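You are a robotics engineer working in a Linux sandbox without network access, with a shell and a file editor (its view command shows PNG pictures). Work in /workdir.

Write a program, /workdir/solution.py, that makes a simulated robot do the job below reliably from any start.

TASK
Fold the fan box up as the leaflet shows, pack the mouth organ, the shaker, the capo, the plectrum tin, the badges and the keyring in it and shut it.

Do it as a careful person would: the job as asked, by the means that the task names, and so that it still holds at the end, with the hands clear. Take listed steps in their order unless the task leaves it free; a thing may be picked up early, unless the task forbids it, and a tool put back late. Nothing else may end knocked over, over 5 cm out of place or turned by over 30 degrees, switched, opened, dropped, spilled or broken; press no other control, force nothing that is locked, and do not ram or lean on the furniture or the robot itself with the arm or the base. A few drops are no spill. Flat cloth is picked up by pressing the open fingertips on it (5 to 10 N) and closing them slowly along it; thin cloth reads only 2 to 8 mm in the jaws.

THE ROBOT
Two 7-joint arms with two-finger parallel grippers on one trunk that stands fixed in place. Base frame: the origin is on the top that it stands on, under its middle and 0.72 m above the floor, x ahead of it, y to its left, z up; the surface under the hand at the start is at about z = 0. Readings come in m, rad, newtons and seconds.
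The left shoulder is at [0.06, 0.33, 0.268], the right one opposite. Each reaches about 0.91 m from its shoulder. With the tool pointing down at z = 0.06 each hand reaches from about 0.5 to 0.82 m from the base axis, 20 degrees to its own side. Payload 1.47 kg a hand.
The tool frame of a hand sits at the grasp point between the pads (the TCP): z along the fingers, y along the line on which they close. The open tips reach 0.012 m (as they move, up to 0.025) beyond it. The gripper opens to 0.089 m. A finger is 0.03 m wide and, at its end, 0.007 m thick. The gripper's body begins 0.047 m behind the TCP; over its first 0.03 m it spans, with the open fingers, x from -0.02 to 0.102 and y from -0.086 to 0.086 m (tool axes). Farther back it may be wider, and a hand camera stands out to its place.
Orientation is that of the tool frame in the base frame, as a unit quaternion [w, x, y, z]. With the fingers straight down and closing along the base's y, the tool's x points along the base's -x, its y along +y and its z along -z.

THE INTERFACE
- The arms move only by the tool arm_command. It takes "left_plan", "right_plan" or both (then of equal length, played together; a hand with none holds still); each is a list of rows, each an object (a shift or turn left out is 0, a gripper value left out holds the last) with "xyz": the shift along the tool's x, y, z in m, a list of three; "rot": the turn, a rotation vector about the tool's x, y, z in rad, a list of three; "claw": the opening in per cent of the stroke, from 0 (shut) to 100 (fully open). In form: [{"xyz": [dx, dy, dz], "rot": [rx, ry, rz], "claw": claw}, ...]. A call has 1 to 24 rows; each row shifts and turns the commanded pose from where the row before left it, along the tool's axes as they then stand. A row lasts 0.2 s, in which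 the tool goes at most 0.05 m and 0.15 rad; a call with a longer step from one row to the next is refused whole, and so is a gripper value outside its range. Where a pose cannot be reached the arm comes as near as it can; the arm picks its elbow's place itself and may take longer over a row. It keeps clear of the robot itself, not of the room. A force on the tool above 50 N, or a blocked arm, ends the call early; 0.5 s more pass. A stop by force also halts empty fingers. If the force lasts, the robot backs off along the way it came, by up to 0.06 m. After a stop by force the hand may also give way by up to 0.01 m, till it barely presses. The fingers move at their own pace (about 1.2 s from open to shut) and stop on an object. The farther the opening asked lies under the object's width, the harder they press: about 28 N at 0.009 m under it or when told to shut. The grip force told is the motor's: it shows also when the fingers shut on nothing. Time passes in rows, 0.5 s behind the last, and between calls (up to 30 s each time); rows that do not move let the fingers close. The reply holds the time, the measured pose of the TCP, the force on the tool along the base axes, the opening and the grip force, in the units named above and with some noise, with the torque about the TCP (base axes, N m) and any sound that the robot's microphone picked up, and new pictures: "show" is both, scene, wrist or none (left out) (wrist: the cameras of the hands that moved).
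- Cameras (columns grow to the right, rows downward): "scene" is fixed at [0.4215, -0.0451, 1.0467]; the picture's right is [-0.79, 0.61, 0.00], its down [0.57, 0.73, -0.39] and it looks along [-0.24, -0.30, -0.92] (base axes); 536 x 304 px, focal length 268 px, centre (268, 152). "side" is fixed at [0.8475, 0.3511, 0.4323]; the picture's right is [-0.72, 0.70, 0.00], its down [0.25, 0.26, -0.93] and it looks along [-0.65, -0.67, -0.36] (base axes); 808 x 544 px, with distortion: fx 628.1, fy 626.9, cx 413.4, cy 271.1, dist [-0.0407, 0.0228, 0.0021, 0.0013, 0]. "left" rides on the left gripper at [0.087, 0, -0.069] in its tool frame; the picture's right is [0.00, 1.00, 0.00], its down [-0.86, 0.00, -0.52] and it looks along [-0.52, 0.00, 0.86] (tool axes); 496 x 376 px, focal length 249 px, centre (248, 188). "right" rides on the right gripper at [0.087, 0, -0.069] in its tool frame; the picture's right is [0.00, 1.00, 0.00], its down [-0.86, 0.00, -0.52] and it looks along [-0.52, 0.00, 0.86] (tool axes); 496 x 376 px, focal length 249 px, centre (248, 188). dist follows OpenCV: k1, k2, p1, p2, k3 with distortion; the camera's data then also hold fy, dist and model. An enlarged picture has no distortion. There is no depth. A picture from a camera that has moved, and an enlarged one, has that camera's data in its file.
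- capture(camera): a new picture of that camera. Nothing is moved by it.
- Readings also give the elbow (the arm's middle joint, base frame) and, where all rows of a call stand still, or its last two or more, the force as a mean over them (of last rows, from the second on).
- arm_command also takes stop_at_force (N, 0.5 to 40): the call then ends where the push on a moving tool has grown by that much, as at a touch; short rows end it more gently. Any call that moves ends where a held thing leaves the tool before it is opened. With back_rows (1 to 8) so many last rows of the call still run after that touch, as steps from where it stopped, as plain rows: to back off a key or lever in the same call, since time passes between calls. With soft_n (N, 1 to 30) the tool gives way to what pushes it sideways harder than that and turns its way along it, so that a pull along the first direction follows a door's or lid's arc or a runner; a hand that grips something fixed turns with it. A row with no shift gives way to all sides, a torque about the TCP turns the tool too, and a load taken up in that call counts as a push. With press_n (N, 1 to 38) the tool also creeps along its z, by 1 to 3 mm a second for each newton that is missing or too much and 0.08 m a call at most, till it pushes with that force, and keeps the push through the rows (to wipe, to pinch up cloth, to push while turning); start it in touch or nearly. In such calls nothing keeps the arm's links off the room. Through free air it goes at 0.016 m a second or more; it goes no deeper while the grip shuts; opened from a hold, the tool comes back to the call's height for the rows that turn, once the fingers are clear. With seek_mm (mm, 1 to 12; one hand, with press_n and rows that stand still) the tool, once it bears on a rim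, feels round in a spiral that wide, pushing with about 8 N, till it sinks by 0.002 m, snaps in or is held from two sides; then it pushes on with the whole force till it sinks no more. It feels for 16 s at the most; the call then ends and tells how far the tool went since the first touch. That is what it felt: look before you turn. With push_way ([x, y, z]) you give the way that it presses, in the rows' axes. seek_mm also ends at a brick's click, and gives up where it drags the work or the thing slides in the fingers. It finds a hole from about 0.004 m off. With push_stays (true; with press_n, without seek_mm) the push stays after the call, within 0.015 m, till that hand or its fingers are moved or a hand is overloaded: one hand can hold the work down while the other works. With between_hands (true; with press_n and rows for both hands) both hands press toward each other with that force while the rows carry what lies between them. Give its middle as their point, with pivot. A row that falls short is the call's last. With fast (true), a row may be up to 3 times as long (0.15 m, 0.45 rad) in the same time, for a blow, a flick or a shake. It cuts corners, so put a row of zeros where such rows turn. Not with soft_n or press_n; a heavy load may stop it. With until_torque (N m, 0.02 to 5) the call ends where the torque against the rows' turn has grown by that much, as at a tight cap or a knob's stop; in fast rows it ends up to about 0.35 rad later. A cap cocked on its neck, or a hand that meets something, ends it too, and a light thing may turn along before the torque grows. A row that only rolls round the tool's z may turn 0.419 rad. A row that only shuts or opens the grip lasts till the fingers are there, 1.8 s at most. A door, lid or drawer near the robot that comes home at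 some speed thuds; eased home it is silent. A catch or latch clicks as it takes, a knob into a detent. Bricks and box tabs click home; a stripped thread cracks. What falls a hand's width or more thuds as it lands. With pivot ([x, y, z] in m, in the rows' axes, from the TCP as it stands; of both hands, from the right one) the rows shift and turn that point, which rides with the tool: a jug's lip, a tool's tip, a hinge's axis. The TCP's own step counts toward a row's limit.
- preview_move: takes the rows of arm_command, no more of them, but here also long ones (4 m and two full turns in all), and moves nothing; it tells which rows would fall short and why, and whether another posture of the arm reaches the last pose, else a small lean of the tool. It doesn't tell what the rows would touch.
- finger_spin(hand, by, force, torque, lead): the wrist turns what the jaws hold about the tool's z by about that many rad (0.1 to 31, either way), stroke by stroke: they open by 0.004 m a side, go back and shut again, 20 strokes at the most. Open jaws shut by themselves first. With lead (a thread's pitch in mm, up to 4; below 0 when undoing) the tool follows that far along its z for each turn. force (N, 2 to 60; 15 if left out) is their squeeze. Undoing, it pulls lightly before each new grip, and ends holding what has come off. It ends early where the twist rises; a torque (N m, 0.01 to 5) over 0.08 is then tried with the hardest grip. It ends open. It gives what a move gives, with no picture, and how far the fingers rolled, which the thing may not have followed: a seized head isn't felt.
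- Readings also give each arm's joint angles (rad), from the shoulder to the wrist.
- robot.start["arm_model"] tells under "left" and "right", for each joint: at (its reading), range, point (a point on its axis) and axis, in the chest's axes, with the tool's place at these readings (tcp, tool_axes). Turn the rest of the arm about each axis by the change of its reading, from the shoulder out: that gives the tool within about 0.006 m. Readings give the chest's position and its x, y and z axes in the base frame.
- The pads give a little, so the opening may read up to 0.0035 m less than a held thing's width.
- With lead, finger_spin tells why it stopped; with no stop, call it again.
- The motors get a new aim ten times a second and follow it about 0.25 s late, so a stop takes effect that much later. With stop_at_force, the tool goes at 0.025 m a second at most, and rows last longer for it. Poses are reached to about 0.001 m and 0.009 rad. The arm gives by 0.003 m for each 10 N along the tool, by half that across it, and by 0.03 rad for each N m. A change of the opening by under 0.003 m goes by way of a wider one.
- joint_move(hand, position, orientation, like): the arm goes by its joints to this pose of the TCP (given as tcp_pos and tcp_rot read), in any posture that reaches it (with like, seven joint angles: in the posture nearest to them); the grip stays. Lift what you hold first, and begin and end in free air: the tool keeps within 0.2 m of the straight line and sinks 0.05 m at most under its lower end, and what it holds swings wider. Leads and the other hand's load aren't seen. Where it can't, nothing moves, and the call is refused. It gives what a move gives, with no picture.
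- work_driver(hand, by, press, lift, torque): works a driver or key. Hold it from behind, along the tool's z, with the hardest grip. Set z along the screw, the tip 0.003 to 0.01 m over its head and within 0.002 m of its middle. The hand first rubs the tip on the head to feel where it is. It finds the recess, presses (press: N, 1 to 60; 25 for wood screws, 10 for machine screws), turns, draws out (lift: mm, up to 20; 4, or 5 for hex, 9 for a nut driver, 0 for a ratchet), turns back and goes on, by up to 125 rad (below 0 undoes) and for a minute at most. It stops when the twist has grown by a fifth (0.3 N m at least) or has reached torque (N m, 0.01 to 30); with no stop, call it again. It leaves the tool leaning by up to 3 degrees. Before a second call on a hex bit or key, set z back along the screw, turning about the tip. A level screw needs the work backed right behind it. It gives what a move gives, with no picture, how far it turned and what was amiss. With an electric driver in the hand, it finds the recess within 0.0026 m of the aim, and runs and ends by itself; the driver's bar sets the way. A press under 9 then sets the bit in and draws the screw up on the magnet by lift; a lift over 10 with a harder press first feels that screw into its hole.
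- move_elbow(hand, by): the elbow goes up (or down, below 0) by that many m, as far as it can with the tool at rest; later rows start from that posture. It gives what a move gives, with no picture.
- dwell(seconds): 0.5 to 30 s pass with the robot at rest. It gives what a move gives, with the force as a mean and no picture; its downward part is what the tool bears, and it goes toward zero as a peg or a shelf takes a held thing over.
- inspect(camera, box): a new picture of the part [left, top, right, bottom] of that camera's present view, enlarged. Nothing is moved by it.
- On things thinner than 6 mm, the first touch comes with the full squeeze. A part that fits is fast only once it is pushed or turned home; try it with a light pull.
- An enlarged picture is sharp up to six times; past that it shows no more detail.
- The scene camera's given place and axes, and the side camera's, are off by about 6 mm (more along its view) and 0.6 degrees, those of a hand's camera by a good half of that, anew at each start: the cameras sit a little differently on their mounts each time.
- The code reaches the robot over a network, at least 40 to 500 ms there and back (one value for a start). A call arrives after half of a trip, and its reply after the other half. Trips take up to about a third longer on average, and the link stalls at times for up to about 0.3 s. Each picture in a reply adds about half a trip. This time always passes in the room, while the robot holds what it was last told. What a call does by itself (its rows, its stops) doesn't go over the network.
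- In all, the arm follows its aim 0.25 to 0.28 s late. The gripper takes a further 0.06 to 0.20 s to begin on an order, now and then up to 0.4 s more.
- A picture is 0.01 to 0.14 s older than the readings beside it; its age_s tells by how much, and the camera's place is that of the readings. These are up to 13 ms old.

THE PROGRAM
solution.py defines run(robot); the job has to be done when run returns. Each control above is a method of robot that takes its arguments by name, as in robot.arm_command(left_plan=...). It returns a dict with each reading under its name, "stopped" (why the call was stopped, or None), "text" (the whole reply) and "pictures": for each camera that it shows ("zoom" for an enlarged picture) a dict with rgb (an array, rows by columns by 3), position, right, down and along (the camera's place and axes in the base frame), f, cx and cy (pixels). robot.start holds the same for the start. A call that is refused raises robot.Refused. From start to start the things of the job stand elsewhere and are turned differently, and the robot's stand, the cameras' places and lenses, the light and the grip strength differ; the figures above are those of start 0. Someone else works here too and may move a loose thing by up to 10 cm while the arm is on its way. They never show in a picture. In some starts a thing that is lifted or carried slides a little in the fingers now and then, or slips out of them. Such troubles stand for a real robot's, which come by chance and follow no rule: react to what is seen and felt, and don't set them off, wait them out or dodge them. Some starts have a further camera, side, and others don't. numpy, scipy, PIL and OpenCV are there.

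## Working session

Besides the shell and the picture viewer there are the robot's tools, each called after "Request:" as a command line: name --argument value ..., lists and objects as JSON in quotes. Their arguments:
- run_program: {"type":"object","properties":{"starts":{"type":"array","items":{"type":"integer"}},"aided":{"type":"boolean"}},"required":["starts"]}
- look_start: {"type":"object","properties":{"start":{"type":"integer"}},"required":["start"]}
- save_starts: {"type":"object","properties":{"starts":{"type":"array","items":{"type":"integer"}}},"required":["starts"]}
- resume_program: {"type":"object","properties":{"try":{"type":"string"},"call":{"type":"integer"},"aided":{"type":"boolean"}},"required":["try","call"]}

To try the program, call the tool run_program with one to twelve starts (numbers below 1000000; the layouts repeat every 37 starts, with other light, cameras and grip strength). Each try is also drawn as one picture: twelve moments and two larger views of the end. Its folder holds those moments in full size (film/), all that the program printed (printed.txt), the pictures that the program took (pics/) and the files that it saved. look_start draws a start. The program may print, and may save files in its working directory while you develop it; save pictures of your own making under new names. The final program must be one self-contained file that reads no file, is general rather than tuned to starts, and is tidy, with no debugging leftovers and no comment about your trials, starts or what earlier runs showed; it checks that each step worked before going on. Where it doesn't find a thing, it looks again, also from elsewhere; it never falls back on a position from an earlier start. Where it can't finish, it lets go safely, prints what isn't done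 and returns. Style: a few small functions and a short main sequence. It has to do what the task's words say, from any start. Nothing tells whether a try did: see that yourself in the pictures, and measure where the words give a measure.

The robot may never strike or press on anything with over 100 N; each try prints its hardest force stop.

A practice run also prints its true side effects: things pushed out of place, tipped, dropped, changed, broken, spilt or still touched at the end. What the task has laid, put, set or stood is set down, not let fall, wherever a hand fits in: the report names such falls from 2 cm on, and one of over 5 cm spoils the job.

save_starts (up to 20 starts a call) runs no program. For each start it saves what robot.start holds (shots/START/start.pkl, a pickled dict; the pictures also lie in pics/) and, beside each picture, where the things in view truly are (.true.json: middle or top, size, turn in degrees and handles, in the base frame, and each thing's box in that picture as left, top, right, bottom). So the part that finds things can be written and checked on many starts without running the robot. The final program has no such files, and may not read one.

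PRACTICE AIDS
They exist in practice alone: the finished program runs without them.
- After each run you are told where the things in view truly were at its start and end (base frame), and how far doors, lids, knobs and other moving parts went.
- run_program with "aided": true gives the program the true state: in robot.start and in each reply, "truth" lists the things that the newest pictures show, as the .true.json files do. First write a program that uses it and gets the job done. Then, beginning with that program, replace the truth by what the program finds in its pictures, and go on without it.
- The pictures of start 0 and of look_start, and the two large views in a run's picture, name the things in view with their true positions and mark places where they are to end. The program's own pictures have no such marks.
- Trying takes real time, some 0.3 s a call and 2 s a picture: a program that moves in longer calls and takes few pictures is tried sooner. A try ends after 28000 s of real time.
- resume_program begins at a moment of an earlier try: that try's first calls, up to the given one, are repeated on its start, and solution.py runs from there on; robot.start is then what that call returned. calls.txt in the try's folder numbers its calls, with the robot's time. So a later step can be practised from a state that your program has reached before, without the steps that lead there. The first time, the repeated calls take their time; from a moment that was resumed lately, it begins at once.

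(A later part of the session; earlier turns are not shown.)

```bash
cd /workdir && cat dev/pack.py dev/shut.py dev/main.py dev/trace.py dev/aid.py dev/t_seq.py
```

```text
# ---------------------------------------------------------------- packing

def bottom_at(bench, point):
    """The height of what a thing at this point lies on."""
    on_card = cdist([point[:2]], bench.box.points()[:, :2]).min() < 0.012
    return BOARD[2] if bench.desk.depth(bench.desk.board, point) > 0 else CARD * on_card


def spot(bench, view, item, near, reach):
    """Notes where the view shows the item, if it does."""
    score, place = find_item(view, item, near, reach, bottom_at(bench, near))
    if score > 0.5:
        bench.places[item] = place
    return score > 0.5


def seek(bench, item):
    """Looks for the item on the board, in the box and between the two."""
    board, box = bench.desk.middle_of_board, bench.box.c
    for target in (board, box, (board + box) / 2, board + 0.1 * X, board - 0.1 * Y, board + 0.1 * Y, bench.box.point(0.2 * Y)):
        view = bench.view_from_above(target, bench.arms.height + 0.08)
        for other in ITEMS:
            if other not in bench.places:
                spot(bench, view, other, target, 0.2)
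        if item in bench.places:
            return
    raise Trouble('the %s is not to be seen' % item.name)


def slot_of(item, frame, flip=0):
    return Frame(*frame.point([*item.slot[:2], 0])[:2], frame.yaw + item.slot[2] + flip)


def is_packed(bench, item):
    if item not in bench.places:
        return False
    place, slot = bench.places[item], slot_of(item, bench.box)
    askew = abs(sin(place.yaw - slot.yaw)) * (item.size[0] - item.size[1])
    return np.linalg.norm(place.c - slot.c) + askew / 2 < 0.012


def carry(take, put, z=0.095):
    """From above one pose to above the other, in an arc round the nearer arm's foot."""
    first, last, foot = lifted(take, z), lifted(put, z), np.array([0.06, 0.33 * np.sign(take.p[1]), z])
    (r0, a0), (r1, a1) = ((np.linalg.norm(d), np.degrees(np.arctan2(d[1], d[0]))) for d in (first.p - foot, last.p - foot))
    w = rotvec(put.R @ take.R.T)
    return [Pose(foot + (r0 + (r1 - r0) * t) * (turn(Z, a0 + (a1 - a0) * t) @ X), Rotation.from_rotvec(w * t).as_matrix() @ take.R, None)
            for t in np.linspace(0, 1, 7)]


def pack_ways(bench, item, frame):
    """Pairs of poses at which the item is taken and set down, and what speaks against each."""
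    width, place = item.size[1], bench.places[item]
    upright = frame.point(bench.box.local([p for p in bench.box.points() if p[2] > 0.02]))
    grips = [tips_at(0.004 * Z, leaning(camera, slant, 0), width) for camera in (1, -1) for slant in (0, -15, 15, -30, 30)]
    places = [Frame(*place.c[:2], place.yaw + turned) for turned in ((0, 45, 90, 135) if item.size[0] == width else (0,))]
    ways = [(at.pose(moved(grip, bottom_at(bench, place.c) * Z)), slot_of(item, frame, flip).pose(moved(grip, CARD * Z)))
            for at in places for grip in grips if grip.R[2, 0] > -0.3 for flip in (0, 180)]
    return ways, np.array([0.05 * tilt(put) + (not all(clears(lifted(put, z), upright) for z in (0, 0.07, 0.11, 0.15))) for _, put in ways])


def plan_pack(item, bench, frame):
    if item not in bench.places:
        return Plan(None, None, None, 1.0), None
    ways, costs = pack_ways(bench, item, frame)
    paths = [[pose._replace(o=item.size[1] + 0.016) for pose in [lifted(take), take, *carry(take, put), put]] for take, put in ways]
    things, lid = bench.planner.things, [[*frame.point(p), 0.01] for p in bench.box.local(bench.box.points()[::3]) if p[2] > 0.06]
    bench.planner.things = np.vstack([bench.desk.sheet_balls, *lid])
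    plan = bench.planner.alone(paths, costs)
    bench.planner.things = things
    return plan._replace(room=plan.room - (costs[plan.index] >= 1)), ways[plan.index]


def take_up(bench, item, plan, take):
    """Looks once more from close above the item and grips it; returns the poses for taking it and setting it down."""
    arms, hand, before, o = bench.arms, plan.hand, bench.places.pop(item), item.size[1] + 0.018
    arms.park(other_hand(hand))
    arms.over(plan, take._replace(o=OPEN))
    arms.go(hand, lifted(take)._replace(o=None))
    if not spot(bench, bench.picture(hand), item, before.c, 0.13) or np.linalg.norm(bench.places[item].c - before.c) > 0.02:
        raise Trouble('the %s has been moved' % item.name)
    bench.places[item] = Frame(*bench.places[item].c[:2], before.yaw + (bench.places[item].yaw - before.yaw + 90) % 180 - 90)
    take, put = pack_ways(bench, item, bench.box)[0][plan.index]
    arms.grip(hand, o)
    arms.go(hand, lifted(take, take.p[2] + 0.03)._replace(o=o))
    arms.go(hand, take._replace(o=o), stop_at_force=6)
    del bench.places[item]
    if not 0.012 < arms.grip(hand, 0) < item.size[1] + 0.006:
        arms.grip(hand, o)
        raise Trouble('the fingers missed the %s' % item.name)
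    return take, put


def pack(item, bench):
    arms = bench.arms
    if item not in bench.places:
        return seek(bench, item)
    plan, (take, _) = plan_pack(item, bench, bench.box)
    hand, (take, put) = plan.hand, take_up(bench, item, plan, take)
    try:
        arms.go(hand, carry(take, put) + [lifted(put, put.p[2] + 0.025)._replace(o=None)], carrying=True)
        arms.move(hand, moved(put, -0.002 * Z)._replace(o=None), carrying=True, stop_at_force=4)
    finally:
        arms.grip(hand, max(arms.pose(hand).o, item.size[1] - 0.002) + 0.008)
    arms.rise(hand)
    view = bench.picture(hand)
    bench.know(fit([view], bench.box, reaches=(8, 4, 2)))
    spot(bench, view, item, slot_of(item, bench.box).c, 0.05)


# ---------------------------------------------------------------- shutting

def tuck_ways():
    """Astride the lid's front crease, one fingertip lowers the lid while the other tucks the flap in."""
    def rear(wall, lid):
        return on_lid(wall, lid, 0, -0.018, CARD / 2)

    def astride(lid, flap):
        chord = rear(88, lid) - on_lid(88, lid, flap, 0.026, CARD / 2)
        return rear(88, lid), np.degrees(np.arctan2(chord[2], chord[1])), np.linalg.norm(chord)
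    take = [astride(lid, flap) for lid, flap in ((54, 62), (64, 55))]
    tuck = [astride(lid, flap) for lid, flap in ((66, 62), (69, 75), (72, 90), (75, 102), (78, 102), (81, 98))]
    home = [(rear(89, lid), lean, 0.036) for lid, lean in ((82, 20), (85, 5), (91, 0))]
    return [[[finger_at(point, 1, leaning(camera, slant, lean), o) for point, lean, o in stroke] for stroke in (take, tuck, home)]
            for camera in (1, -1) for slant in (0, -15, 15)]


def swing_ways():
    """Shut fingertips swing the lid over from behind, and then stand behind the back wall."""
    steps = ((15, 0, 0.163), (28, 4, 0.163), (40, 7, 0.163), (52, 10, 0.158), (64, 12, 0.143), (76, 14, 0.125),
             (86, 18, 0.108), (88, 30, 0.105), (88, 45, 0.105), (88, 60, 0.105))
    turns = [turn(Y, slant) @ down(camera, Y, 35) for camera in (X, -X, Y) for slant in (0, -15, 15, -30, 30)]
    return [[[Pose(on_lid(wall, lid, 0, s - 0.1731, 0.011) - R[:, 2] * tip(0), R, 0) for wall, lid, s in steps],
             [against(np.array([0, 0.0925, 0.03]), -Y, R)]] for R in turns]


def plan_shut(tucks, swings, bench, frame):
    costs = 0.03 * np.add.outer([tilt(way[-1][-1]) for way in tucks], [tilt(way[0][0]) for way in swings])
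    return bench.planner.together([[frame.pose(pose) for pose in outline(way)] for way in tucks],
                                  [[frame.pose(pose) for pose in [lifted(swing[0]), *swing[::3], *stop]] for swing, stop in swings], costs, 2)


def shut(tucks, swings, bench):
    arms, back, (work, hold) = bench.arms, bench.box.R @ Y, plan_shut(tucks, swings, bench, bench.box)
    take, tuck, home, swing, (stop,) = ([bench.box.pose(pose) for pose in stroke] for stroke in tucks[work.index] + swings[hold.index])
    arms.park(work.hand)
    bench.approach(hold, moved(swing[0], back * 0.03))
    arms.go(hold.hand, swing, step=0.015)
    arms.over(work, take[0], other_holds=True)
    arms.go(work.hand, take, step=0.015)
    arms.go(hold.hand, [moved(swing[-1], 0.12 * back), moved(stop, back * 0.025)])
    arms.go(hold.hand, stop, step=0.006, rest=2)
    for pose in tuck + home:
        arms.go(work.hand, pose, step=0.008, rest=2)
        if np.linalg.norm(arms.force(work.hand)) > 20:
            raise Trouble('the lid jams')
    arms.rise(work.hand)
    arms.shift(hold.hand, back * 0.02, step=0.006)


# ---------------------------------------------------------------- the job

def fold(name, job, act, least, choices=None):
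    """The step that is done once the named panel stands at the least angle."""
    return Step(name, name, lambda bench, frame: bench.plan(job, frame), lambda bench: act(bench, job, name),
                lambda bench: bench.box[name] > least, choices or [angles(name, 0, 130)])


def flap(name, width, along, inside, least):
    ears = [ear for ear, panel in PANELS.items() if panel.parent == name]
    choices = [crossed(angles(name, 0, 130), [dict.fromkeys(ears, angle) for angle in (0, -20, -40)[:len(ears) + 1]])]
    return fold(name, scoop_job(name, width, along, inside, round_crease(0, 96, width - 0.008)), scoop, least, choices)


def stages():
    """The steps in the leaflet's order; within a stage the order is free."""
    sides = ('right', 'left')
    fronts = [crossed(angles('front wall', 0, 96), [{'rim': rim, 'inner wall': inner} for rim, inner in ((0, 0), (15, 8), (18, 46), (45, 70), (85, 95))])]
    backs = [crossed(angles('back wall', 0, 90, 10), crossed(angles('lid', 0, 90, 10), [{'flap': 45}])) + [{'back wall': 89, 'lid': 92, 'flap': a} for a in (60, 88)],
             angles('flap', 20, 110)]
    front = scoop_job('front wall', 0.1055, (0,), (0.15, 0.2), round_crease(0, 96, 0.098, 0.078), 0.085, 48)
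    ways = tuck_ways(), swing_ways()
    return [[flap(side + ' side', 0.051, (-0.05, 0, 0.05), (0.115, 0.14), 80) for side in sides],
            *([fold(name, ear_job(name), fold_ear, 68, [angles(name, -50, 130)]) for name in (side + ear for side in sides)]
              for ear in (' front ear', ' back ear')),
            [fold('front wall', front, partial(scoop, newtons=14), 28, fronts)],
            [fold('inner wall', curl_job(), curl, 0, fronts)._replace(done=lambda bench: bench.box['rim'] + bench.box['inner wall'] > 45)],
            [fold(name, square_job(name), square, 0)._replace(done=lambda bench, name=name: name in bench.squared)
             for name in (side + ' side' for side in sides)],
            [fold('front wall', lock_job(), lock, 0, fronts)._replace(
                name='tabs', done=lambda bench: 'front wall' in walls(bench.box) and bench.arms.heard.count('click') >= 2)],
            [flap(side + ' wing', 0.0425, (-0.014, 0.016, 0.046), (0.085, 0.115), 84) for side in sides],
            [flap('flap', 0.0425, (-0.03, 0, 0.03), (0.115, 0.14), 30)],
            [fold('back wall', back_job(), raise_back, 18, backs)],
            *([Step(item.name, 'floor', partial(plan_pack, item), partial(pack, item), partial(is_packed, item=item), None)] for item in ITEMS),
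            [Step('lid', 'floor', partial(plan_shut, *ways), partial(shut, *ways),
                  lambda bench: min(bench.box[name] for name in ('back wall', 'lid', 'flap')) > 78, backs)]]


def work_through(bench, stage, later):
    """Does a step of the stage, or makes room for one, and looks at what came of it, till all are done."""
    trouble = 'the card does not stay'
    for _ in range(4 + 3 * len(stage)):
        rooms = sorted(((step.plan(bench, bench.box)[0].room, step) for step in stage if not step.done(bench)), key=lambda r: -r[0])
        if not rooms:
            return
        (room, step), choices = rooms[0], ()
        try:
            if room > ROOM or not bench.make_room([step for _, step in rooms] + later, room):
                choices = step.choices
                step.act(bench)
        except Trouble as error:
            trouble = error
        if choices is not None:
            bench.look(choices)
    raise Trouble(trouble)


def run(robot):
    bench, todo = Bench(robot), stages()
    try:
        bench.survey()
        while todo:
            work_through(bench, todo[0], sum(todo[1:], []))
            todo.pop(0)
    except Trouble as trouble:
        print('Stopped, because %s. Not done: %s.' % (trouble, ', '.join(step.name for step in sum(todo, []))))
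    for hand in HANDS:
        bench.arms.rise(hand)


# ================================================================ development overlay
import time as _time, pickle as _pickle, traceback as _tb
from PIL import Image
np.set_printoptions(suppress=True, precision=4, linewidth=200)
_F, _B, TRUTH, _T0 = [], [], {}, _time.time()
SHORT = {n: ''.join(w[0] for w in n.split()) for n in NAMES}; SHORT.update({'lid': 'lid', 'flap': 'flap', 'rim': 'rim'})
TRUE_NAME = {'rim': 'wall top', 'flap': 'lid flap', 'left wing': 'left lid wing', 'right wing': 'right lid wing'}
def log(*a, loud=False):
    if not _F: _F.append(open('log.txt', 'w'))
    s = 't%4.0f n%3d ' % (_B[0].arms.reading['time'] if _B else 0, _N[0]) + ' '.join(str(x) for x in a)
    _F[0].write(s + '\n'); _F[0].flush()
    if loud: print(s[:150])
_N = [0]
def _wrap(owner, name, after=None, before=None):
    table = globals() if owner is None else None
    f = table[name] if table else getattr(owner, name)
    def g(*a, **k):
        if before: before(*a, **k)
        r = f(*a, **k)
        if after: after(r, *a, **k)
        return r
    table.__setitem__(name, g) if table else setattr(owner, name, g)
Frame.__repr__ = lambda f: '(%.4f, %.4f, %.1f)' % (f.c[0], f.c[1], f.yaw)
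def _trouble(self, *a): Exception.__init__(self, *a); log('TROUBLE', *a, loud=True)
Trouble.__init__ = _trouble
_wrap(Bench, '__init__', after=lambda r, b, robot: _B.append(b))
def _called(r, arms, control, **k):
    _N[0] += 1
    for t in r.get('truth') or []: TRUTH[t['name']] = dict(t, n=_N[0])
    for l in r['text'].split('\n'):
        if 'heard' in l or 'short' in l: log('     ', l[:200])
    if r.get('stopped'): log('      stopped', [x for x in k if 'plan' in x] or control, r['stopped'][:160])
    if control in ('arm_command', 'joint_move'):
        _C.append('n%d t%.0f %s %s ' % (_N[0], r['time'], control[:5], [x[0] + str(len(v)) for x, v in k.items() if 'plan' in x] or k['hand'][0]) + ' | '.join(
            '%s p%s F%s o%.4f' % (h[0], np.array(r[h + '_tcp_pos']), arms.force(h), r[h + '_opening']) for h in HANDS) + '\n')
        open('moves.txt', 'a').write(_C[-1])
_C = []
_wrap(Arms, 'call', after=_called)
_V = []
def _pic(view, bench, hand): _V.append((_N[0], hand, view))
_wrap(Bench, 'picture', after=_pic)
def _overlay(view, box):
    im = view.picture['rgb'].copy(); m, k, px, n, off, c = seen_edges(view, box, 3)
    for p, o, cc in zip(px.round().astype(int), off, c): im[p[1], p[0]] = (255, 255, 0) if cc > 0.2 else (255, 0, 0)
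    return im
def _known(r, bench, box):
    t = TRUTH.get('fan box'); fresh = lambda t: t and t['n'] > _N[0] - 3
    s = ' '.join('%s=%.0f' % (SHORT[n], box[n]) + ('/%.0f' % tt['now'] if fresh(tt) else '') for n in NAMES[1:]
                 for tt in [TRUTH.get('fan box ' + TRUE_NAME.get(n, n))] if abs(box[n]) > 3 or fresh(tt) and abs(tt['now']) > 3)
    views = [v for n, h, v in _V[-2:] if n > _N[0] - 2]
    log('  box', box, 'agree %.2f' % agreement(views, box) if views else '', '' if not fresh(t) else 'err %s %.1f' % (((box.c - t['centre'])[:2] * 1000).round(1), (box.yaw - t['yaw'] + 180) % 360 - 180), s)
    if views: Image.fromarray(np.hstack([_overlay(v, box) for v in views])).save('%04d_look.jpg' % _N[0], quality=92)
    _pickle.dump(dict(box=(*box.c[:2], box.yaw, box.angles), lenses={h: tuple(l) for h, l in bench.lenses.items()}, desk=bench.desk.__dict__ if _N[0] < 60 else None, squared=bench.squared,
                      places={i.name: (*p.c[:2], p.yaw) for i, p in bench.places.items()}, truth=TRUTH,
                      views=[(h, v.picture, v.clear.astype(np.float16)) for n, h, v in _V[-2:]]), open('%04d_state.pkl' % _N[0], 'wb'))
    del _V[:-2]
_wrap(Bench, 'know', after=_known)
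def _planned(r, bench, job, *a):
    pass
def _reach(bench, job, *a):
    w, h = bench.plan(job, bench.box); log('  plan', w.hand, w.index, h and h.index, 'room %.3f' % w.room)
_wrap(None, 'hold_and_reach', before=_reach)
_wrap(None, 'work_through', before=lambda b, stage, later: log('STAGE', [s.name for s in stage], 'real %.0f' % (_time.time() - _T0)))
_wrap(Bench, 'station', after=lambda r, b, steps, patience: log('  station', [s.name for s in steps], '%.3f' % r[0], r[1], 'real %.0f' % (_time.time() - _T0)))
_wrap(None, 'push_edge', after=lambda r, arms, hand, *a: log('    edge', r and round(r, 4), arms.force(hand)))
_wrap(None, 'find_item', after=lambda r, v, item, *a: log('    item', item.name, '%.2f' % r[0], r[1], TRUTH.get(item.name, {}).get('centre', ''), TRUTH.get(item.name, {}).get('yaw', '')))
_wrap(None, 'take_up', before=lambda b, item, plan, take: log('  take', item.name, plan.hand, plan.index, 'room %.3f' % plan.room))
_wrap(Bench, 'check', after=lambda r, b, hand, reach: log('    check %d %.2f' % (reach, agreement([_V[-1][2]], b.box, reach))))
_wrap(Arms, 'route', after=lambda r, arms, hand, q: len(r) != 1 and log('    route', hand, len(r)))
_run = run
def run(robot):
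    try: _run(robot)
    except Exception: log(_tb.format_exc()); print(_tb.format_exc()[-600:])
    log('END real %.0f' % (_time.time() - _T0), loud=True)
from PIL import Image
np.set_printoptions(suppress=True, precision=4, linewidth=200)
_LOG = []
def log(*a):
    s = ' '.join(str(x) for x in a); print(s)
TRUTH = {}
def note(reply):
    for t in reply.get('truth', []) or []: TRUTH[t['name']] = t
    return reply
def true_box():
    t = TRUTH['fan box']; return Frame(t['centre'][0], t['centre'][1], t['yaw'])
def true_frame(arms):
    """truth frame with the yaw refined from the pivots"""
    TRUTH.clear(); note(arms.call('capture', camera='scene'))
    f = true_box(); loc = {'right side': (0.0965, 0), 'left side': (-0.0965, 0), 'front wall': (0, -0.0915), 'back wall': (0, 0.0915)}
    return f
def angles():
    return {k[8:]: t['now'] for k, t in TRUTH.items() if k.startswith('fan box ') and abs(t.get('now', 0)) > 0.4}
def peek(arms, tag, p=None, half=0.22, cam="side"):
    if cam not in SIDE: cam = "scene"
    TRUTH.clear(); c = SIDE.get(cam)
    if p is None or c is None:
        r = note(arms.call('capture', camera=cam)); pic = r['pictures'][cam]
    else:
        d = np.array(p) - c['position']; z = d @ c['along']
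        u, v = c['cx'] + c['f'] * (d @ c['right']) / z, c['cy'] + c['f'] * (d @ c['down']) / z
        r = c['f'] * half / z; H, W = c['rgb'].shape[:2]
        r = note(arms.call('inspect', camera=cam, box=[int(max(0, u - r)), int(max(0, v - r * H / W)), int(min(W, u + r)), int(min(H, v + r * H / W))])); pic = r['pictures']['zoom']
    Image.fromarray(pic['rgb']).save('%04d_%s.png' % (arms.reading['time'], tag))
    t = TRUTH.get('fan box', {})
    log('  ', tag, t.get('centre', [0])[:2], t.get('yaw'), ' '.join('%s=%.0f' % (''.join(w[0] for w in k.split()), v) for k, v in sorted(angles().items())))
SIDE = {}
_call = Arms.call
def _loud(self, control, **kw):
    r = _call(self, control, **kw)
    for l in r.get('text', '').split('\n'):
        if any(w in l for w in ('click', 'thud', 'sound', 'heard', 'microphone', 'crack')): log('  SOUND t%.0f' % r.get('time', 0), l[:200])
    return r
Arms.call = _loud
def begin(robot):
    if 'arm_model' not in robot.start:
        if 'left_tcp_pos' not in robot.start: robot.start.update(robot.dwell(seconds=0.5))
        robot.start['arm_model'] = MODEL; robot.start.setdefault('pictures', {})
    arms = Arms(robot); note(robot.start)
    for cam in ('side', 'scene'):
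        try: SIDE[cam] = robot.start['pictures'].get(cam) or note(arms.call('capture', camera=cam))['pictures'][cam]
        except robot.Refused: pass
    return arms
def state(arms, hand, tag, f=None):
    e = (arms.pose(hand).p - arms.aim[hand].p) * 1000; F = arms.force(hand)
    if f is not None: e, F = e @ f.R, F @ f.R
    log('  ', tag, hand[0], 't%.0f' % arms.reading['time'], 'e', e.round(1), 'F', F.round(1), 'o', arms.reading[hand + '_opening'])
MODEL = {'left': {'at': [0.4468, 0.19722, 0.30578, 1.58162, -0.06021, 1.372, -2.38272], 'range': [[-3.05433, 3.05433], [-2.02458, 2.05949], [-3.05433, 3.05433], [-0.05236, 3.15905], [-3.05433, 3.05433], [-1.65806, 3.10669], [-3.05433, 3.05433]], 'point': [[0.06, 0.33, 0.0], [0.06, 0.33, 0.0], [0.1118, 0.3052, 0.2874], [0.1492, 0.2697, 0.2775], [0.4072, 0.0316, 0.2858], [0.4072, 0.0316, 0.2858], [0.4623, -0.0207, 0.1888]], 'axis': [[0.0, 0.0, -1.0], [0.432, 0.9019, 0.0], [-0.1767, 0.0846, -0.9806], [0.6782, 0.7325, -0.059], [-0.7114, 0.6745, 0.1974], [0.688, 0.7257, 0.0], [0.0, 0.0, 1.0]], 'slides': [False, False, False, False, False, False, False], 'tcp': [0.4623, -0.0207, 0.039], 'tool_axes': [[-1.0, 0.0, 0.0], [0.0, 1.0, 0.0], [0.0, 0.0, -1.0]]}, 'right': {'at': [-1.56137, -0.25499, 0.0103, 2.19091, 0.00279, 1.20567, 1.58912], 'range': [[-3.05433, 3.05433], [-2.02458, 2.05949], [-3.05433, 3.05433], [-0.05236, 3.15905], [-3.05433, 3.05433], [-1.65806, 3.10669], [-3.05433, 3.05433]], 'point': [[0.06, -0.33, 0.0], [0.06, -0.33, 0.0], [0.0593, -0.2561, 0.2836], [0.0603, -0.3069, 0.2968], [0.0669, -0.6544, 0.2469], [0.0669, -0.6544, 0.2469], [0.0683, -0.7304, 0.1498]], 'axis': [[0.0, 0.0, 1.0], [1.0, 0.0093, 0.0], [-0.0024, 0.2521, 0.9677], [0.9998, 0.0193, -0.0026], [0.0171, -0.9339, -0.3572], [0.9998, 0.0184, 0.0], [0.0, 0.0001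, -1.0]], 'slides': [False, False, False, False, False, False, False], 'tcp': [0.0683, -0.7304, 0.0], 'tool_axes': [[-1.0, -0.0001, 0.0], [0.0, 1.0, 0.0001], [0.0, 0.0001, -1.0]]}}
import pickle, json, glob, types, sys, time
exec(open('/workdir/final.py').read())
Frame.__repr__ = lambda f: '(%.3f, %.3f, %.0f)' % (f.c[0], f.c[1], f.yaw)
AFTER = {'right side': {'right side': 93, 'right front ear': -42, 'right back ear': -42}, 'left side': {'left side': 93, 'left front ear': -42, 'left back ear': -42},
  **{s + e: {s + e: 85} for s in ('right', 'left') for e in (' front ear', ' back ear')},
  'front wall': {'front wall': 42}, 'inner wall': {'front wall': 42, 'rim': 18, 'inner wall': 46}, 'tabs': {'front wall': 90, 'rim': 85, 'inner wall': 94},
  'right wing': {'right wing': 101}, 'left wing': {'left wing': 101}, 'flap': {'flap': 44}, 'back wall': {'back wall': 35, 'lid': 12}, 'lid': {'back wall': 88, 'lid': 93, 'flap': 87}}
def bench_of(n):
    st = pickle.load(open('/workdir/shots/%d/start.pkl' % n, 'rb'))
    d, b, truth = pickle.load(open('/tmp/desk%d.pkl' % n, 'rb'))
    bench = Bench(types.SimpleNamespace(start=st)); bench.desk = Desk.__new__(Desk); bench.desk.__dict__.update(d)
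    bench.know(Box(*b))
    for it in ITEMS:
        t = truth.get(it.name)
        if t: bench.places[it] = Frame(*t['centre'][:2], t['yaw'])
    return bench
def sequence(n):
    bench = bench_of(n); todo = stages(); out = ['start %d %s' % (n, bench.box)]; t00 = time.time(); slides = 0
    while todo:
        stage = list(todo.pop(0)); tries = 0
        while stage:
            rooms = sorted([(s.plan(bench, bench.box)[0].room, s) for s in stage], key=lambda r: -r[0]); room, step = rooms[0]
            goal = None
            if room <= ROOM:
                global slide
                got = []; slide = lambda b, g, goal: got.append(goal); t0 = time.time()
                try: bench.make_room([s for _, s in rooms] + sum(todo, []), room)
                except Trouble: got.append(0)
            if room > ROOM or not got:
                out.append('%s %.3f' % (step.name, room)); stage.remove(step)
                if not (step.name.endswith('side') and bench.box[step.name] > 0): bench.know(bench.box.folded(AFTER.get(step.name, {})))
            else:
                goal = got[0]
                out.append('\n   (%.3f) SLIDE %s %.0fs' % (room, goal, time.time() - t0)); tries += 1; slides += 1
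                if not goal or tries > 3: out.append('FAIL ' + step.name); stage.remove(step); bench.know(bench.box.folded(AFTER.get(step.name, {})))
                else: bench.know(bench.box.at(goal))
    print(' | '.join(out), '\n   slides', slides, 'time %.0f' % (time.time() - t00), flush=True)
if __name__ == '__main__':
    for n in sys.argv[1:]: sequence(int(n))
```

```bash
cd /workdir && ls runs | tail -12; for s in 2 8; do echo == $s; grep -v "check\|left the tool" runs/057_start$s/log.txt | cut -c1-220; done
```

```text
055_start4
055_start8
056_start0
056_start11
056_start2
056_start8
057_start0
057_start11
057_start15
057_start2
057_start6
057_start8
== 2
t  69 n 28   box (0.2670, 0.1900, 10.6) agree 0.96 err [-0.  1.] -0.4 
t  69 n 28 STAGE ['right side', 'left side'] real 105
t  69 n 28   plan right 3 7 room 0.019
t  69 n 28     route left 0
t 103 n 41       stopped ['left_plan'] stopped in row 5 (left hand): the force on the tool passed its limit at 53 N (the readings are from after the stop); the commanded pose is now the measured one
t 103 n 41 TROUBLE the left hand was stopped (stopped in row 5 (left hand): the force on the tool passed its limit at 53 N (the readings are from after the stop); the commanded pose is now the measured one)
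t 113 n 46   box (0.2674, 0.1915, 10.7) agree 0.94 err [0.4 1.5] -0.3 
t 113 n 46   plan right 0 7 room 0.019
t 113 n 46     route left 0
t 140 n 57       stopped ['left_plan'] stopped in row 5 (left hand): the force on the tool passed its limit at 50 N (the readings are from after the stop); the commanded pose is now the measured one
t 140 n 57 TROUBLE the left hand was stopped (stopped in row 5 (left hand): the force on the tool passed its limit at 50 N (the readings are from after the stop); the commanded pose is now the measured one)
t 148 n 62   box (0.2679, 0.1931, 10.7) agree 0.94 err [0.9 2.1] -0.3 
t 148 n 62   station ['right side', 'left side', 'right front ear'] 0.025 (0.3200, 0.0800, 10.7) real 200
t 184 n 78   box (0.2982, 0.1317, 10.0) agree 0.93 err [0.2 0.7] 0.0 
t 184 n 78   plan right 9 19 room 0.019
t 203 n 87     route right 2
t 223 n 98     edge 0.0031 [-15.21  -6.13   9.12]
t 256 n119   box (0.2981, 0.1333, 10.0) agree 0.94 err [0.1 2.3] 0.0 ls=91/90 lfe=-40/-40 lbe=-41/-40
t 256 n119   station ['right side', 'right front ear', 'left front ear'] 0.027 (0.3200, 0.0800, 10.0) real 340
t 285 n134   box (0.3207, 0.0823, 10.4) agree 0.92 err [0.7 2.3] 0.4 ls=90/90 lfe=-41/-40 lbe=-42/-40
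t 285 n134   plan right 5 7 room 0.027
t 285 n134     route left 0
t 324 n155     edge 0.01 [14.89  3.31 -0.32]
t 360 n178   box (0.3183, 0.0832, 9.7) agree 0.89 err [0.3 2.2] -0.3 rs=92/93 rfe=-40/-41 rbe=-40/-41 ls=91/90 lfe=-40/-40 lbe=-42
t 360 n178 STAGE ['right front ear', 'left front ear'] real 490
t 360 n178   plan right 0 23 room 0.062
t 399 n198   box (0.3185, 0.1147, 14.6) agree 0.80 err [0.5 0.7] 0.6 rs=92/91 rfe=48/49 rbe=-39/-41 ls=91/89 lfe=-41/-40 lbe=-45
t 399 n198   plan right 8 30 room 0.049
t 447 n218   box (0.3182, 0.1155, 14.6) agree 0.92 err [0.2 1.5] -0.4 rs=88/87 rfe=78/80 rbe=-41/-41 ls=91/89 lfe=-41/-40 lbe=-46
t 447 n218   plan right 12 35 room 0.042
t 486 n238   box (0.3176, 0.1163, 14.6) agree 0.92 err [0.6 1.3] -0.4 rs=88/87 rfe=79/80 rbe=-41/-41 ls=85/84 lfe=78/80 lbe=-48
t 486 n238 STAGE ['right back ear', 'left back ear'] real 663
t 486 n238   plan left 0 28 room 0.043
t 524 n259   box (0.3172, 0.1151, 14.5) agree 0.91 err [0.2 1.1] 0.5 rs=88/87 rfe=80/80 rbe=79/80 ls=85/84 lfe=79/80 lbe=-43
t 524 n259   plan left 3 28 room 0.017
t 560 n279   box (0.3072, 0.1162, 18.1) agree 0.81 err [0.2 2.2] 0.1 rs=89/87 rfe=77/80 rbe=79/80 ls=83/82 lfe=78/80 lbe=78/77
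t 560 n279 STAGE ['front wall'] real 799
t 560 n279   plan right 0 12 room 0.034
t 595 n297     edge 0.0 [  3.96 -12.85   5.21]
t 606 n302     edge 0.0 [  5.76 -12.39   6.3 ]
t 625 n314   box (0.3047, 0.1156, 17.3) agree 0.96 err [-0.3  1.6] 0.3 fw=47/43 rim=2/14 rs=85 rfe=78/81 rbe=79/80 ls=83/82 lfe=78/80 lbe=76/77
t 625 n314 STAGE ['inner wall'] real 924
t 625 n314   plan right 0 None room 0.065
t 652 n329   box (0.3028, 0.1143, 17.5) agree 0.95 err [-0.2  1.3] -0.5 fw=38/36 rim=0/49 iw=51/4 rs=85/84 rfe=77/79 rbe=79/79 ls=83/82 lfe=77/80 lbe=76
t 652 n329 STAGE ['right side', 'left side'] real 976
t 652 n329   plan right 0 None room 0.080
t 678 n342   box (0.3039, 0.1147, 17.5) agree 0.84 err [-0.1  1.7] 0.5 fw=38/35 rim=0/49 iw=50/4 rs=91/90 rfe=84/85 rbe=79/79 ls=83/82 lfe=77/80 lbe=76/77
t 678 n342   plan right 0 None room 0.077
t 700 n355   box (0.3044, 0.1149, 17.5) agree 0.82 err [0.4 1.9] 0.5 fw=38/35 rim=0/49 iw=50/4 rs=91/90 rfe=83/85 rbe=79/79 ls=91/90 lfe=83/85 lbe=77
t 700 n355 STAGE ['tabs'] real 1054
t 700 n355   plan right 2 0 room 0.030
t 700 n355     route left 2
t 700 n355     route left 2
t 759 n386       right hand out of reach, approached as far as the arm can: row 1 (row 1: the arm can't take that pose from this posture; short by 0.0 m and 0.052 rad)
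t 765 n390       heard: click, click
t 774 n397   box (0.3081, 0.1099, 17.4) agree 0.73 err [0.1 1.9] 0.4 fw=87/90 rim=49/81 iw=93/98 rs=91/90 rfe=83/90 rbe=80/79 ls=92/90 lfe=83/90 lbe=77
t 774 n397   plan right 2 6 room 0.031
t 774 n397     route left 2
t 774 n397     route left 2
t 842 n433     route left 2
t 842 n433     route left 2
t 848 n438   box (0.3085, 0.1080, 17.1) agree 0.76 err [-0.5  2. ] 0.1 fw=87/89 rim=52/86 iw=93/93 rs=91/90 rfe=83/90 rbe=79/79 ls=92/90 lfe=83/90 lbe=76
t 848 n438   plan right 2 19 room 0.029
t 919 n477   box (0.3112, 0.1070, 17.2) agree 0.73 err [0.2 2. ] 0.2 fw=87/89 rim=50/87 iw=95/93 rs=91/90 rfe=83/90 rbe=80/79 ls=91/90 lfe=83/90 lbe=76
t 919 n477   plan right 0 26 room 0.022
t 986 n517   box (0.3114, 0.1061, 17.3) agree 0.76 err [-0.6  2.1] 0.3 fw=87/89 rim=51/87 iw=92/92 rs=91/90 rfe=83/90 rbe=79/79 ls=92/90 lfe=83/90 lbe=77
t 986 n517   plan right 0 32 room 0.022
t1056 n557   box (0.3128, 0.1060, 17.4) agree 0.73 err [-0.2  2. ] 0.4 fw=87/89 rim=53/86 iw=94/93 rs=91/90 rfe=83/90 rbe=79/79 ls=92/90 lfe=83/90 lbe=77
t1056 n557   plan right 2 6 room 0.033
t1056 n557     route left 2
t1056 n557     route left 2
t1121 n594     route left 2
t1121 n594     route left 2
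t1126 n599   box (0.3133, 0.1052, 17.0) agree 0.73 err [-0.7  2.2] 0.0 fw=87/89 rim=53/86 iw=94/93 rs=91/90 rfe=83/90 rbe=79/79 ls=92/90 lfe=83/90 lbe=77
t1126 n599   station ['tabs', 'right wing', 'left wing'] 0.013 (0.3600, 0.0400, 17.0) real 1568
t1126 n599   station ['tabs'] 0.023 (0.3400, 0.0400, 17.0) real 1569
t1163 n614   box (0.3400, 0.0381, 16.8) agree 0.75 err [-0.   2.1] -0.2 fw=87/89 rim=48/86 iw=93/93 rs=91/90 rfe=83/90 rbe=79/79 ls=92/90 lfe=83/90 lbe=76
t1163 n614 TROUBLE the card does not stay
t1163 n614 END real 1599
== 8
t  60 n 23     route left 2
t  60 n 23     route left 2
t  70 n 28   box (0.1588, 0.1347, 353.0) agree 0.96 err [-0.2 -2.3] 0.0 
t  70 n 28 STAGE ['right side', 'left side'] real 105
t  70 n 28   station ['right side', 'left side', 'right front ear'] 0.027 (0.3400, 0.1600, 353.0) real 116
t 107 n 40     route right 2
t 107 n 40     route right 2
t 112 n 44   box (0.2871, 0.1557, 353.2) agree 0.93 err [ 0.1 -3.3] 0.2 
t 112 n 44   plan left 7 19 room 0.026
t 134 n 53     route left 2
t 151 n 63     edge 0.0 [-15.23   0.19  11.83]
t 177 n 80     route left 2
t 177 n 80     route left 2
t 183 n 85   box (0.2875, 0.1547, 352.8) agree 0.95 err [-0.5 -2.3] -0.2 ls=92/90 lfe=-43/-40 lbe=-43/-40
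t 183 n 85   station ['right side', 'right front ear', 'left front ear'] 0.030 (0.3400, 0.1200, 342.8) real 264
t 215 n100   box (0.3422, 0.1183, 342.8) agree 0.91 err [ 0.2 -2.7] -0.2 ls=91/90 lfe=-42 lbe=-46/-40
t 215 n100   plan right 11 38 room 0.030
t 230 n108       stopped ['left_plan'] stopped in row 13 (left hand): the force on the tool passed its limit at 51 N (the readings are from after the stop); the commanded pose is now the measured one
t 230 n108 TROUBLE the left hand was stopped (stopped in row 13 (left hand): the force on the tool passed its limit at 51 N (the readings are from after the stop); the commanded pose is now the measured one)
t 236 n113   box (0.3419, 0.1184, 342.8) agree 0.90 err [-0.1 -2.6] -0.2 ls=91/90 lfe=-41 lbe=-42/-40
t 236 n113   plan right 8 38 room 0.030
t 278 n136     edge 0.0115 [15.8  -2.32 -0.3 ]
t 314 n159   box (0.3414, 0.1182, 342.5) agree 0.94 err [-0.6 -2.8] -0.5 rs=92/93 rfe=-42/-42 rbe=-40/-42 ls=92/90 lfe=-42 lbe=-42/-40
t 314 n159 STAGE ['right front ear', 'left front ear'] real 446
t 314 n159   plan right 4 48 room 0.062
t 353 n180   box (0.3416, 0.1184, 342.5) agree 0.94 err [-0.4 -2.6] -0.5 rs=92/93 rfe=-41/-42 rbe=-40/-42 ls=84/83 lfe=81/81 lbe=-43/-40
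t 353 n180   plan right 0 21 room 0.041
t 390 n203   box (0.3414, 0.1189, 342.5) agree 0.84 err [ 0.4 -2.1] -0.5 rs=88/87 rfe=78/80 rbe=-40/-42 ls=84/83 lfe=81/81 lbe=-43/-40
t 390 n203 STAGE ['right back ear', 'left back ear'] real 555
t 390 n203   plan left 5 34 room 0.047
t 432 n224   box (0.3407, 0.1177, 342.5) agree 0.94 err [-0.3 -3.3] -0.5 rs=87/86 rfe=80/80 rbe=79/82 ls=84/83 lfe=81/81 lbe=-42/-40
t 432 n224   plan left 5 55 room 0.044
t 472 n246   box (0.3405, 0.1168, 342.4) agree 0.88 err [-0.5 -3.2] -0.6 rs=87/86 rfe=79/80 rbe=79/82 ls=88/87 lfe=81/81 lbe=76/79
t 472 n246 STAGE ['front wall'] real 678
t 472 n246   plan right 0 15 room 0.028
t 508 n267     edge 0.0034 [ -3.01 -13.2    9.21]
t 519 n273     edge 0.0033 [ -3.36 -13.58   4.13]
t 539 n285   box (0.3394, 0.1169, 342.2) agree 0.91 err [ 0.4 -3.1] 0.2 fw=44 rim=2/11 rs=86/84 rfe=77/80 rbe=80/82 ls=85 lfe=81 lbe=76/79
t 539 n285 STAGE ['inner wall'] real 803
t 539 n285   plan right 2 None room 0.060
t 567 n300   box (0.3370, 0.1139, 342.2) agree 0.93 err [ 0.  -2.1] 0.2 fw=37 rim=7 iw=46/10 rs=85/84 rfe=76/80 rbe=79/82 ls=86 lfe=79 lbe=76/78
t 567 n300 STAGE ['right side', 'left side'] real 858
t 567 n300   plan right 0 None room 0.087
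t 592 n313   box (0.3385, 0.1137, 342.1) agree 0.82 err [ 0.5 -2.3] 0.1 fw=37 rim=6 iw=47/10 rs=91/90 rfe=82/85 rbe=80/82 ls=86 lfe=79 lbe=76/78
t 592 n313   plan right 3 None room 0.088
t 612 n326   box (0.3383, 0.1135, 342.0) agree 0.81 err [ 0.3 -1.5] 0.0 fw=37 rim=5 iw=48/10 rs=91/90 rfe=82/85 rbe=79/82 ls=91 lfe=84 lbe=76/78
t 612 n326 STAGE ['tabs'] real 929
t 612 n326   station ['tabs', 'right wing', 'left wing'] 0.000 (0.3400, 0.0400, 342.0) real 934
t 612 n326   station ['tabs'] 0.034 (0.3600, 0.1200, 362.0) real 936
t 641 n340   box (0.3609, 0.1187, 362.0) agree 0.94 err [ 0.9 -2.3] -0.0 fw=38/36 rim=5/44 iw=49/10 rs=92/90 rfe=85/85 rbe=80/82 ls=91/90 lfe=84/86 lbe=76
t 641 n340   plan right 2 13 room 0.034
t 662 n353 TROUBLE the left hand finds no hold on the card
t 668 n358   box (0.3602, 0.1185, 362.0) agree 0.93 err [ 0.2 -2.5] -0.0 fw=38/36 rim=4/44 iw=49/10 rs=93/90 rfe=84/85 rbe=80/82 ls=91/90 lfe=85/85 lbe=76
t 668 n358   plan right 2 22 room 0.033
t 723 n391       right hand out of reach, approached as far as the arm can: row 1 (row 1: the arm can't take that pose from this posture; short by 0.0 m and 0.052 rad)
t 729 n395       heard: click, click
t 738 n402   box (0.3626, 0.1074, 361.4) agree 0.86 err [ 0.6 -2.6] 0.4 fw=89/90 rim=71/81 iw=20/98 rs=95/90 rfe=84/90 rbe=79/81 ls=92/90 lfe=85/90 lbe=75
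t 738 n402   plan right 0 41 room 0.021
t 802 n443   box (0.3610, 0.1022, 361.2) agree 0.88 err [ 0.  -1.8] 0.2 fw=89/90 rim=74/83 iw=20/96 rs=94/90 rfe=84/90 rbe=79/81 ls=92/90 lfe=85/90 lbe=76
t 802 n443   plan right 2 1 room 0.023
t 868 n485   box (0.3630, 0.0984, 361.0) agree 0.88 err [-0.  -2.6] -0.0 fw=89/90 rim=74/84 iw=20/95 rs=94/90 rfe=84/90 rbe=79/81 ls=92/90 lfe=85/90 lbe=76
t 868 n485   plan right 0 48 room 0.016
t 929 n526   box (0.3640, 0.0941, 360.7) agree 0.87 err [ 0.  -1.9] -0.3 fw=89/90 rim=75/84 iw=18/95 rs=94/90 rfe=84/90 rbe=79/81 ls=92/90 lfe=85/90 lbe=76
t 929 n526   station ['tabs', 'right wing', 'left wing'] 0.016 (0.3800, 0.0000, 370.7) real 1379
t 964 n541   box (0.3797, 0.0006, 370.8) agree 0.80 err [ 0.7 -2.4] -0.2 fw=89/90 rim=72/84 iw=18/95 rs=93/90 rfe=84/90 rbe=79/81 ls=91/90 lfe=85/90 lbe=76
t 964 n541 TROUBLE the left hand finds no hold on the card
t 964 n541 END real 1408
```

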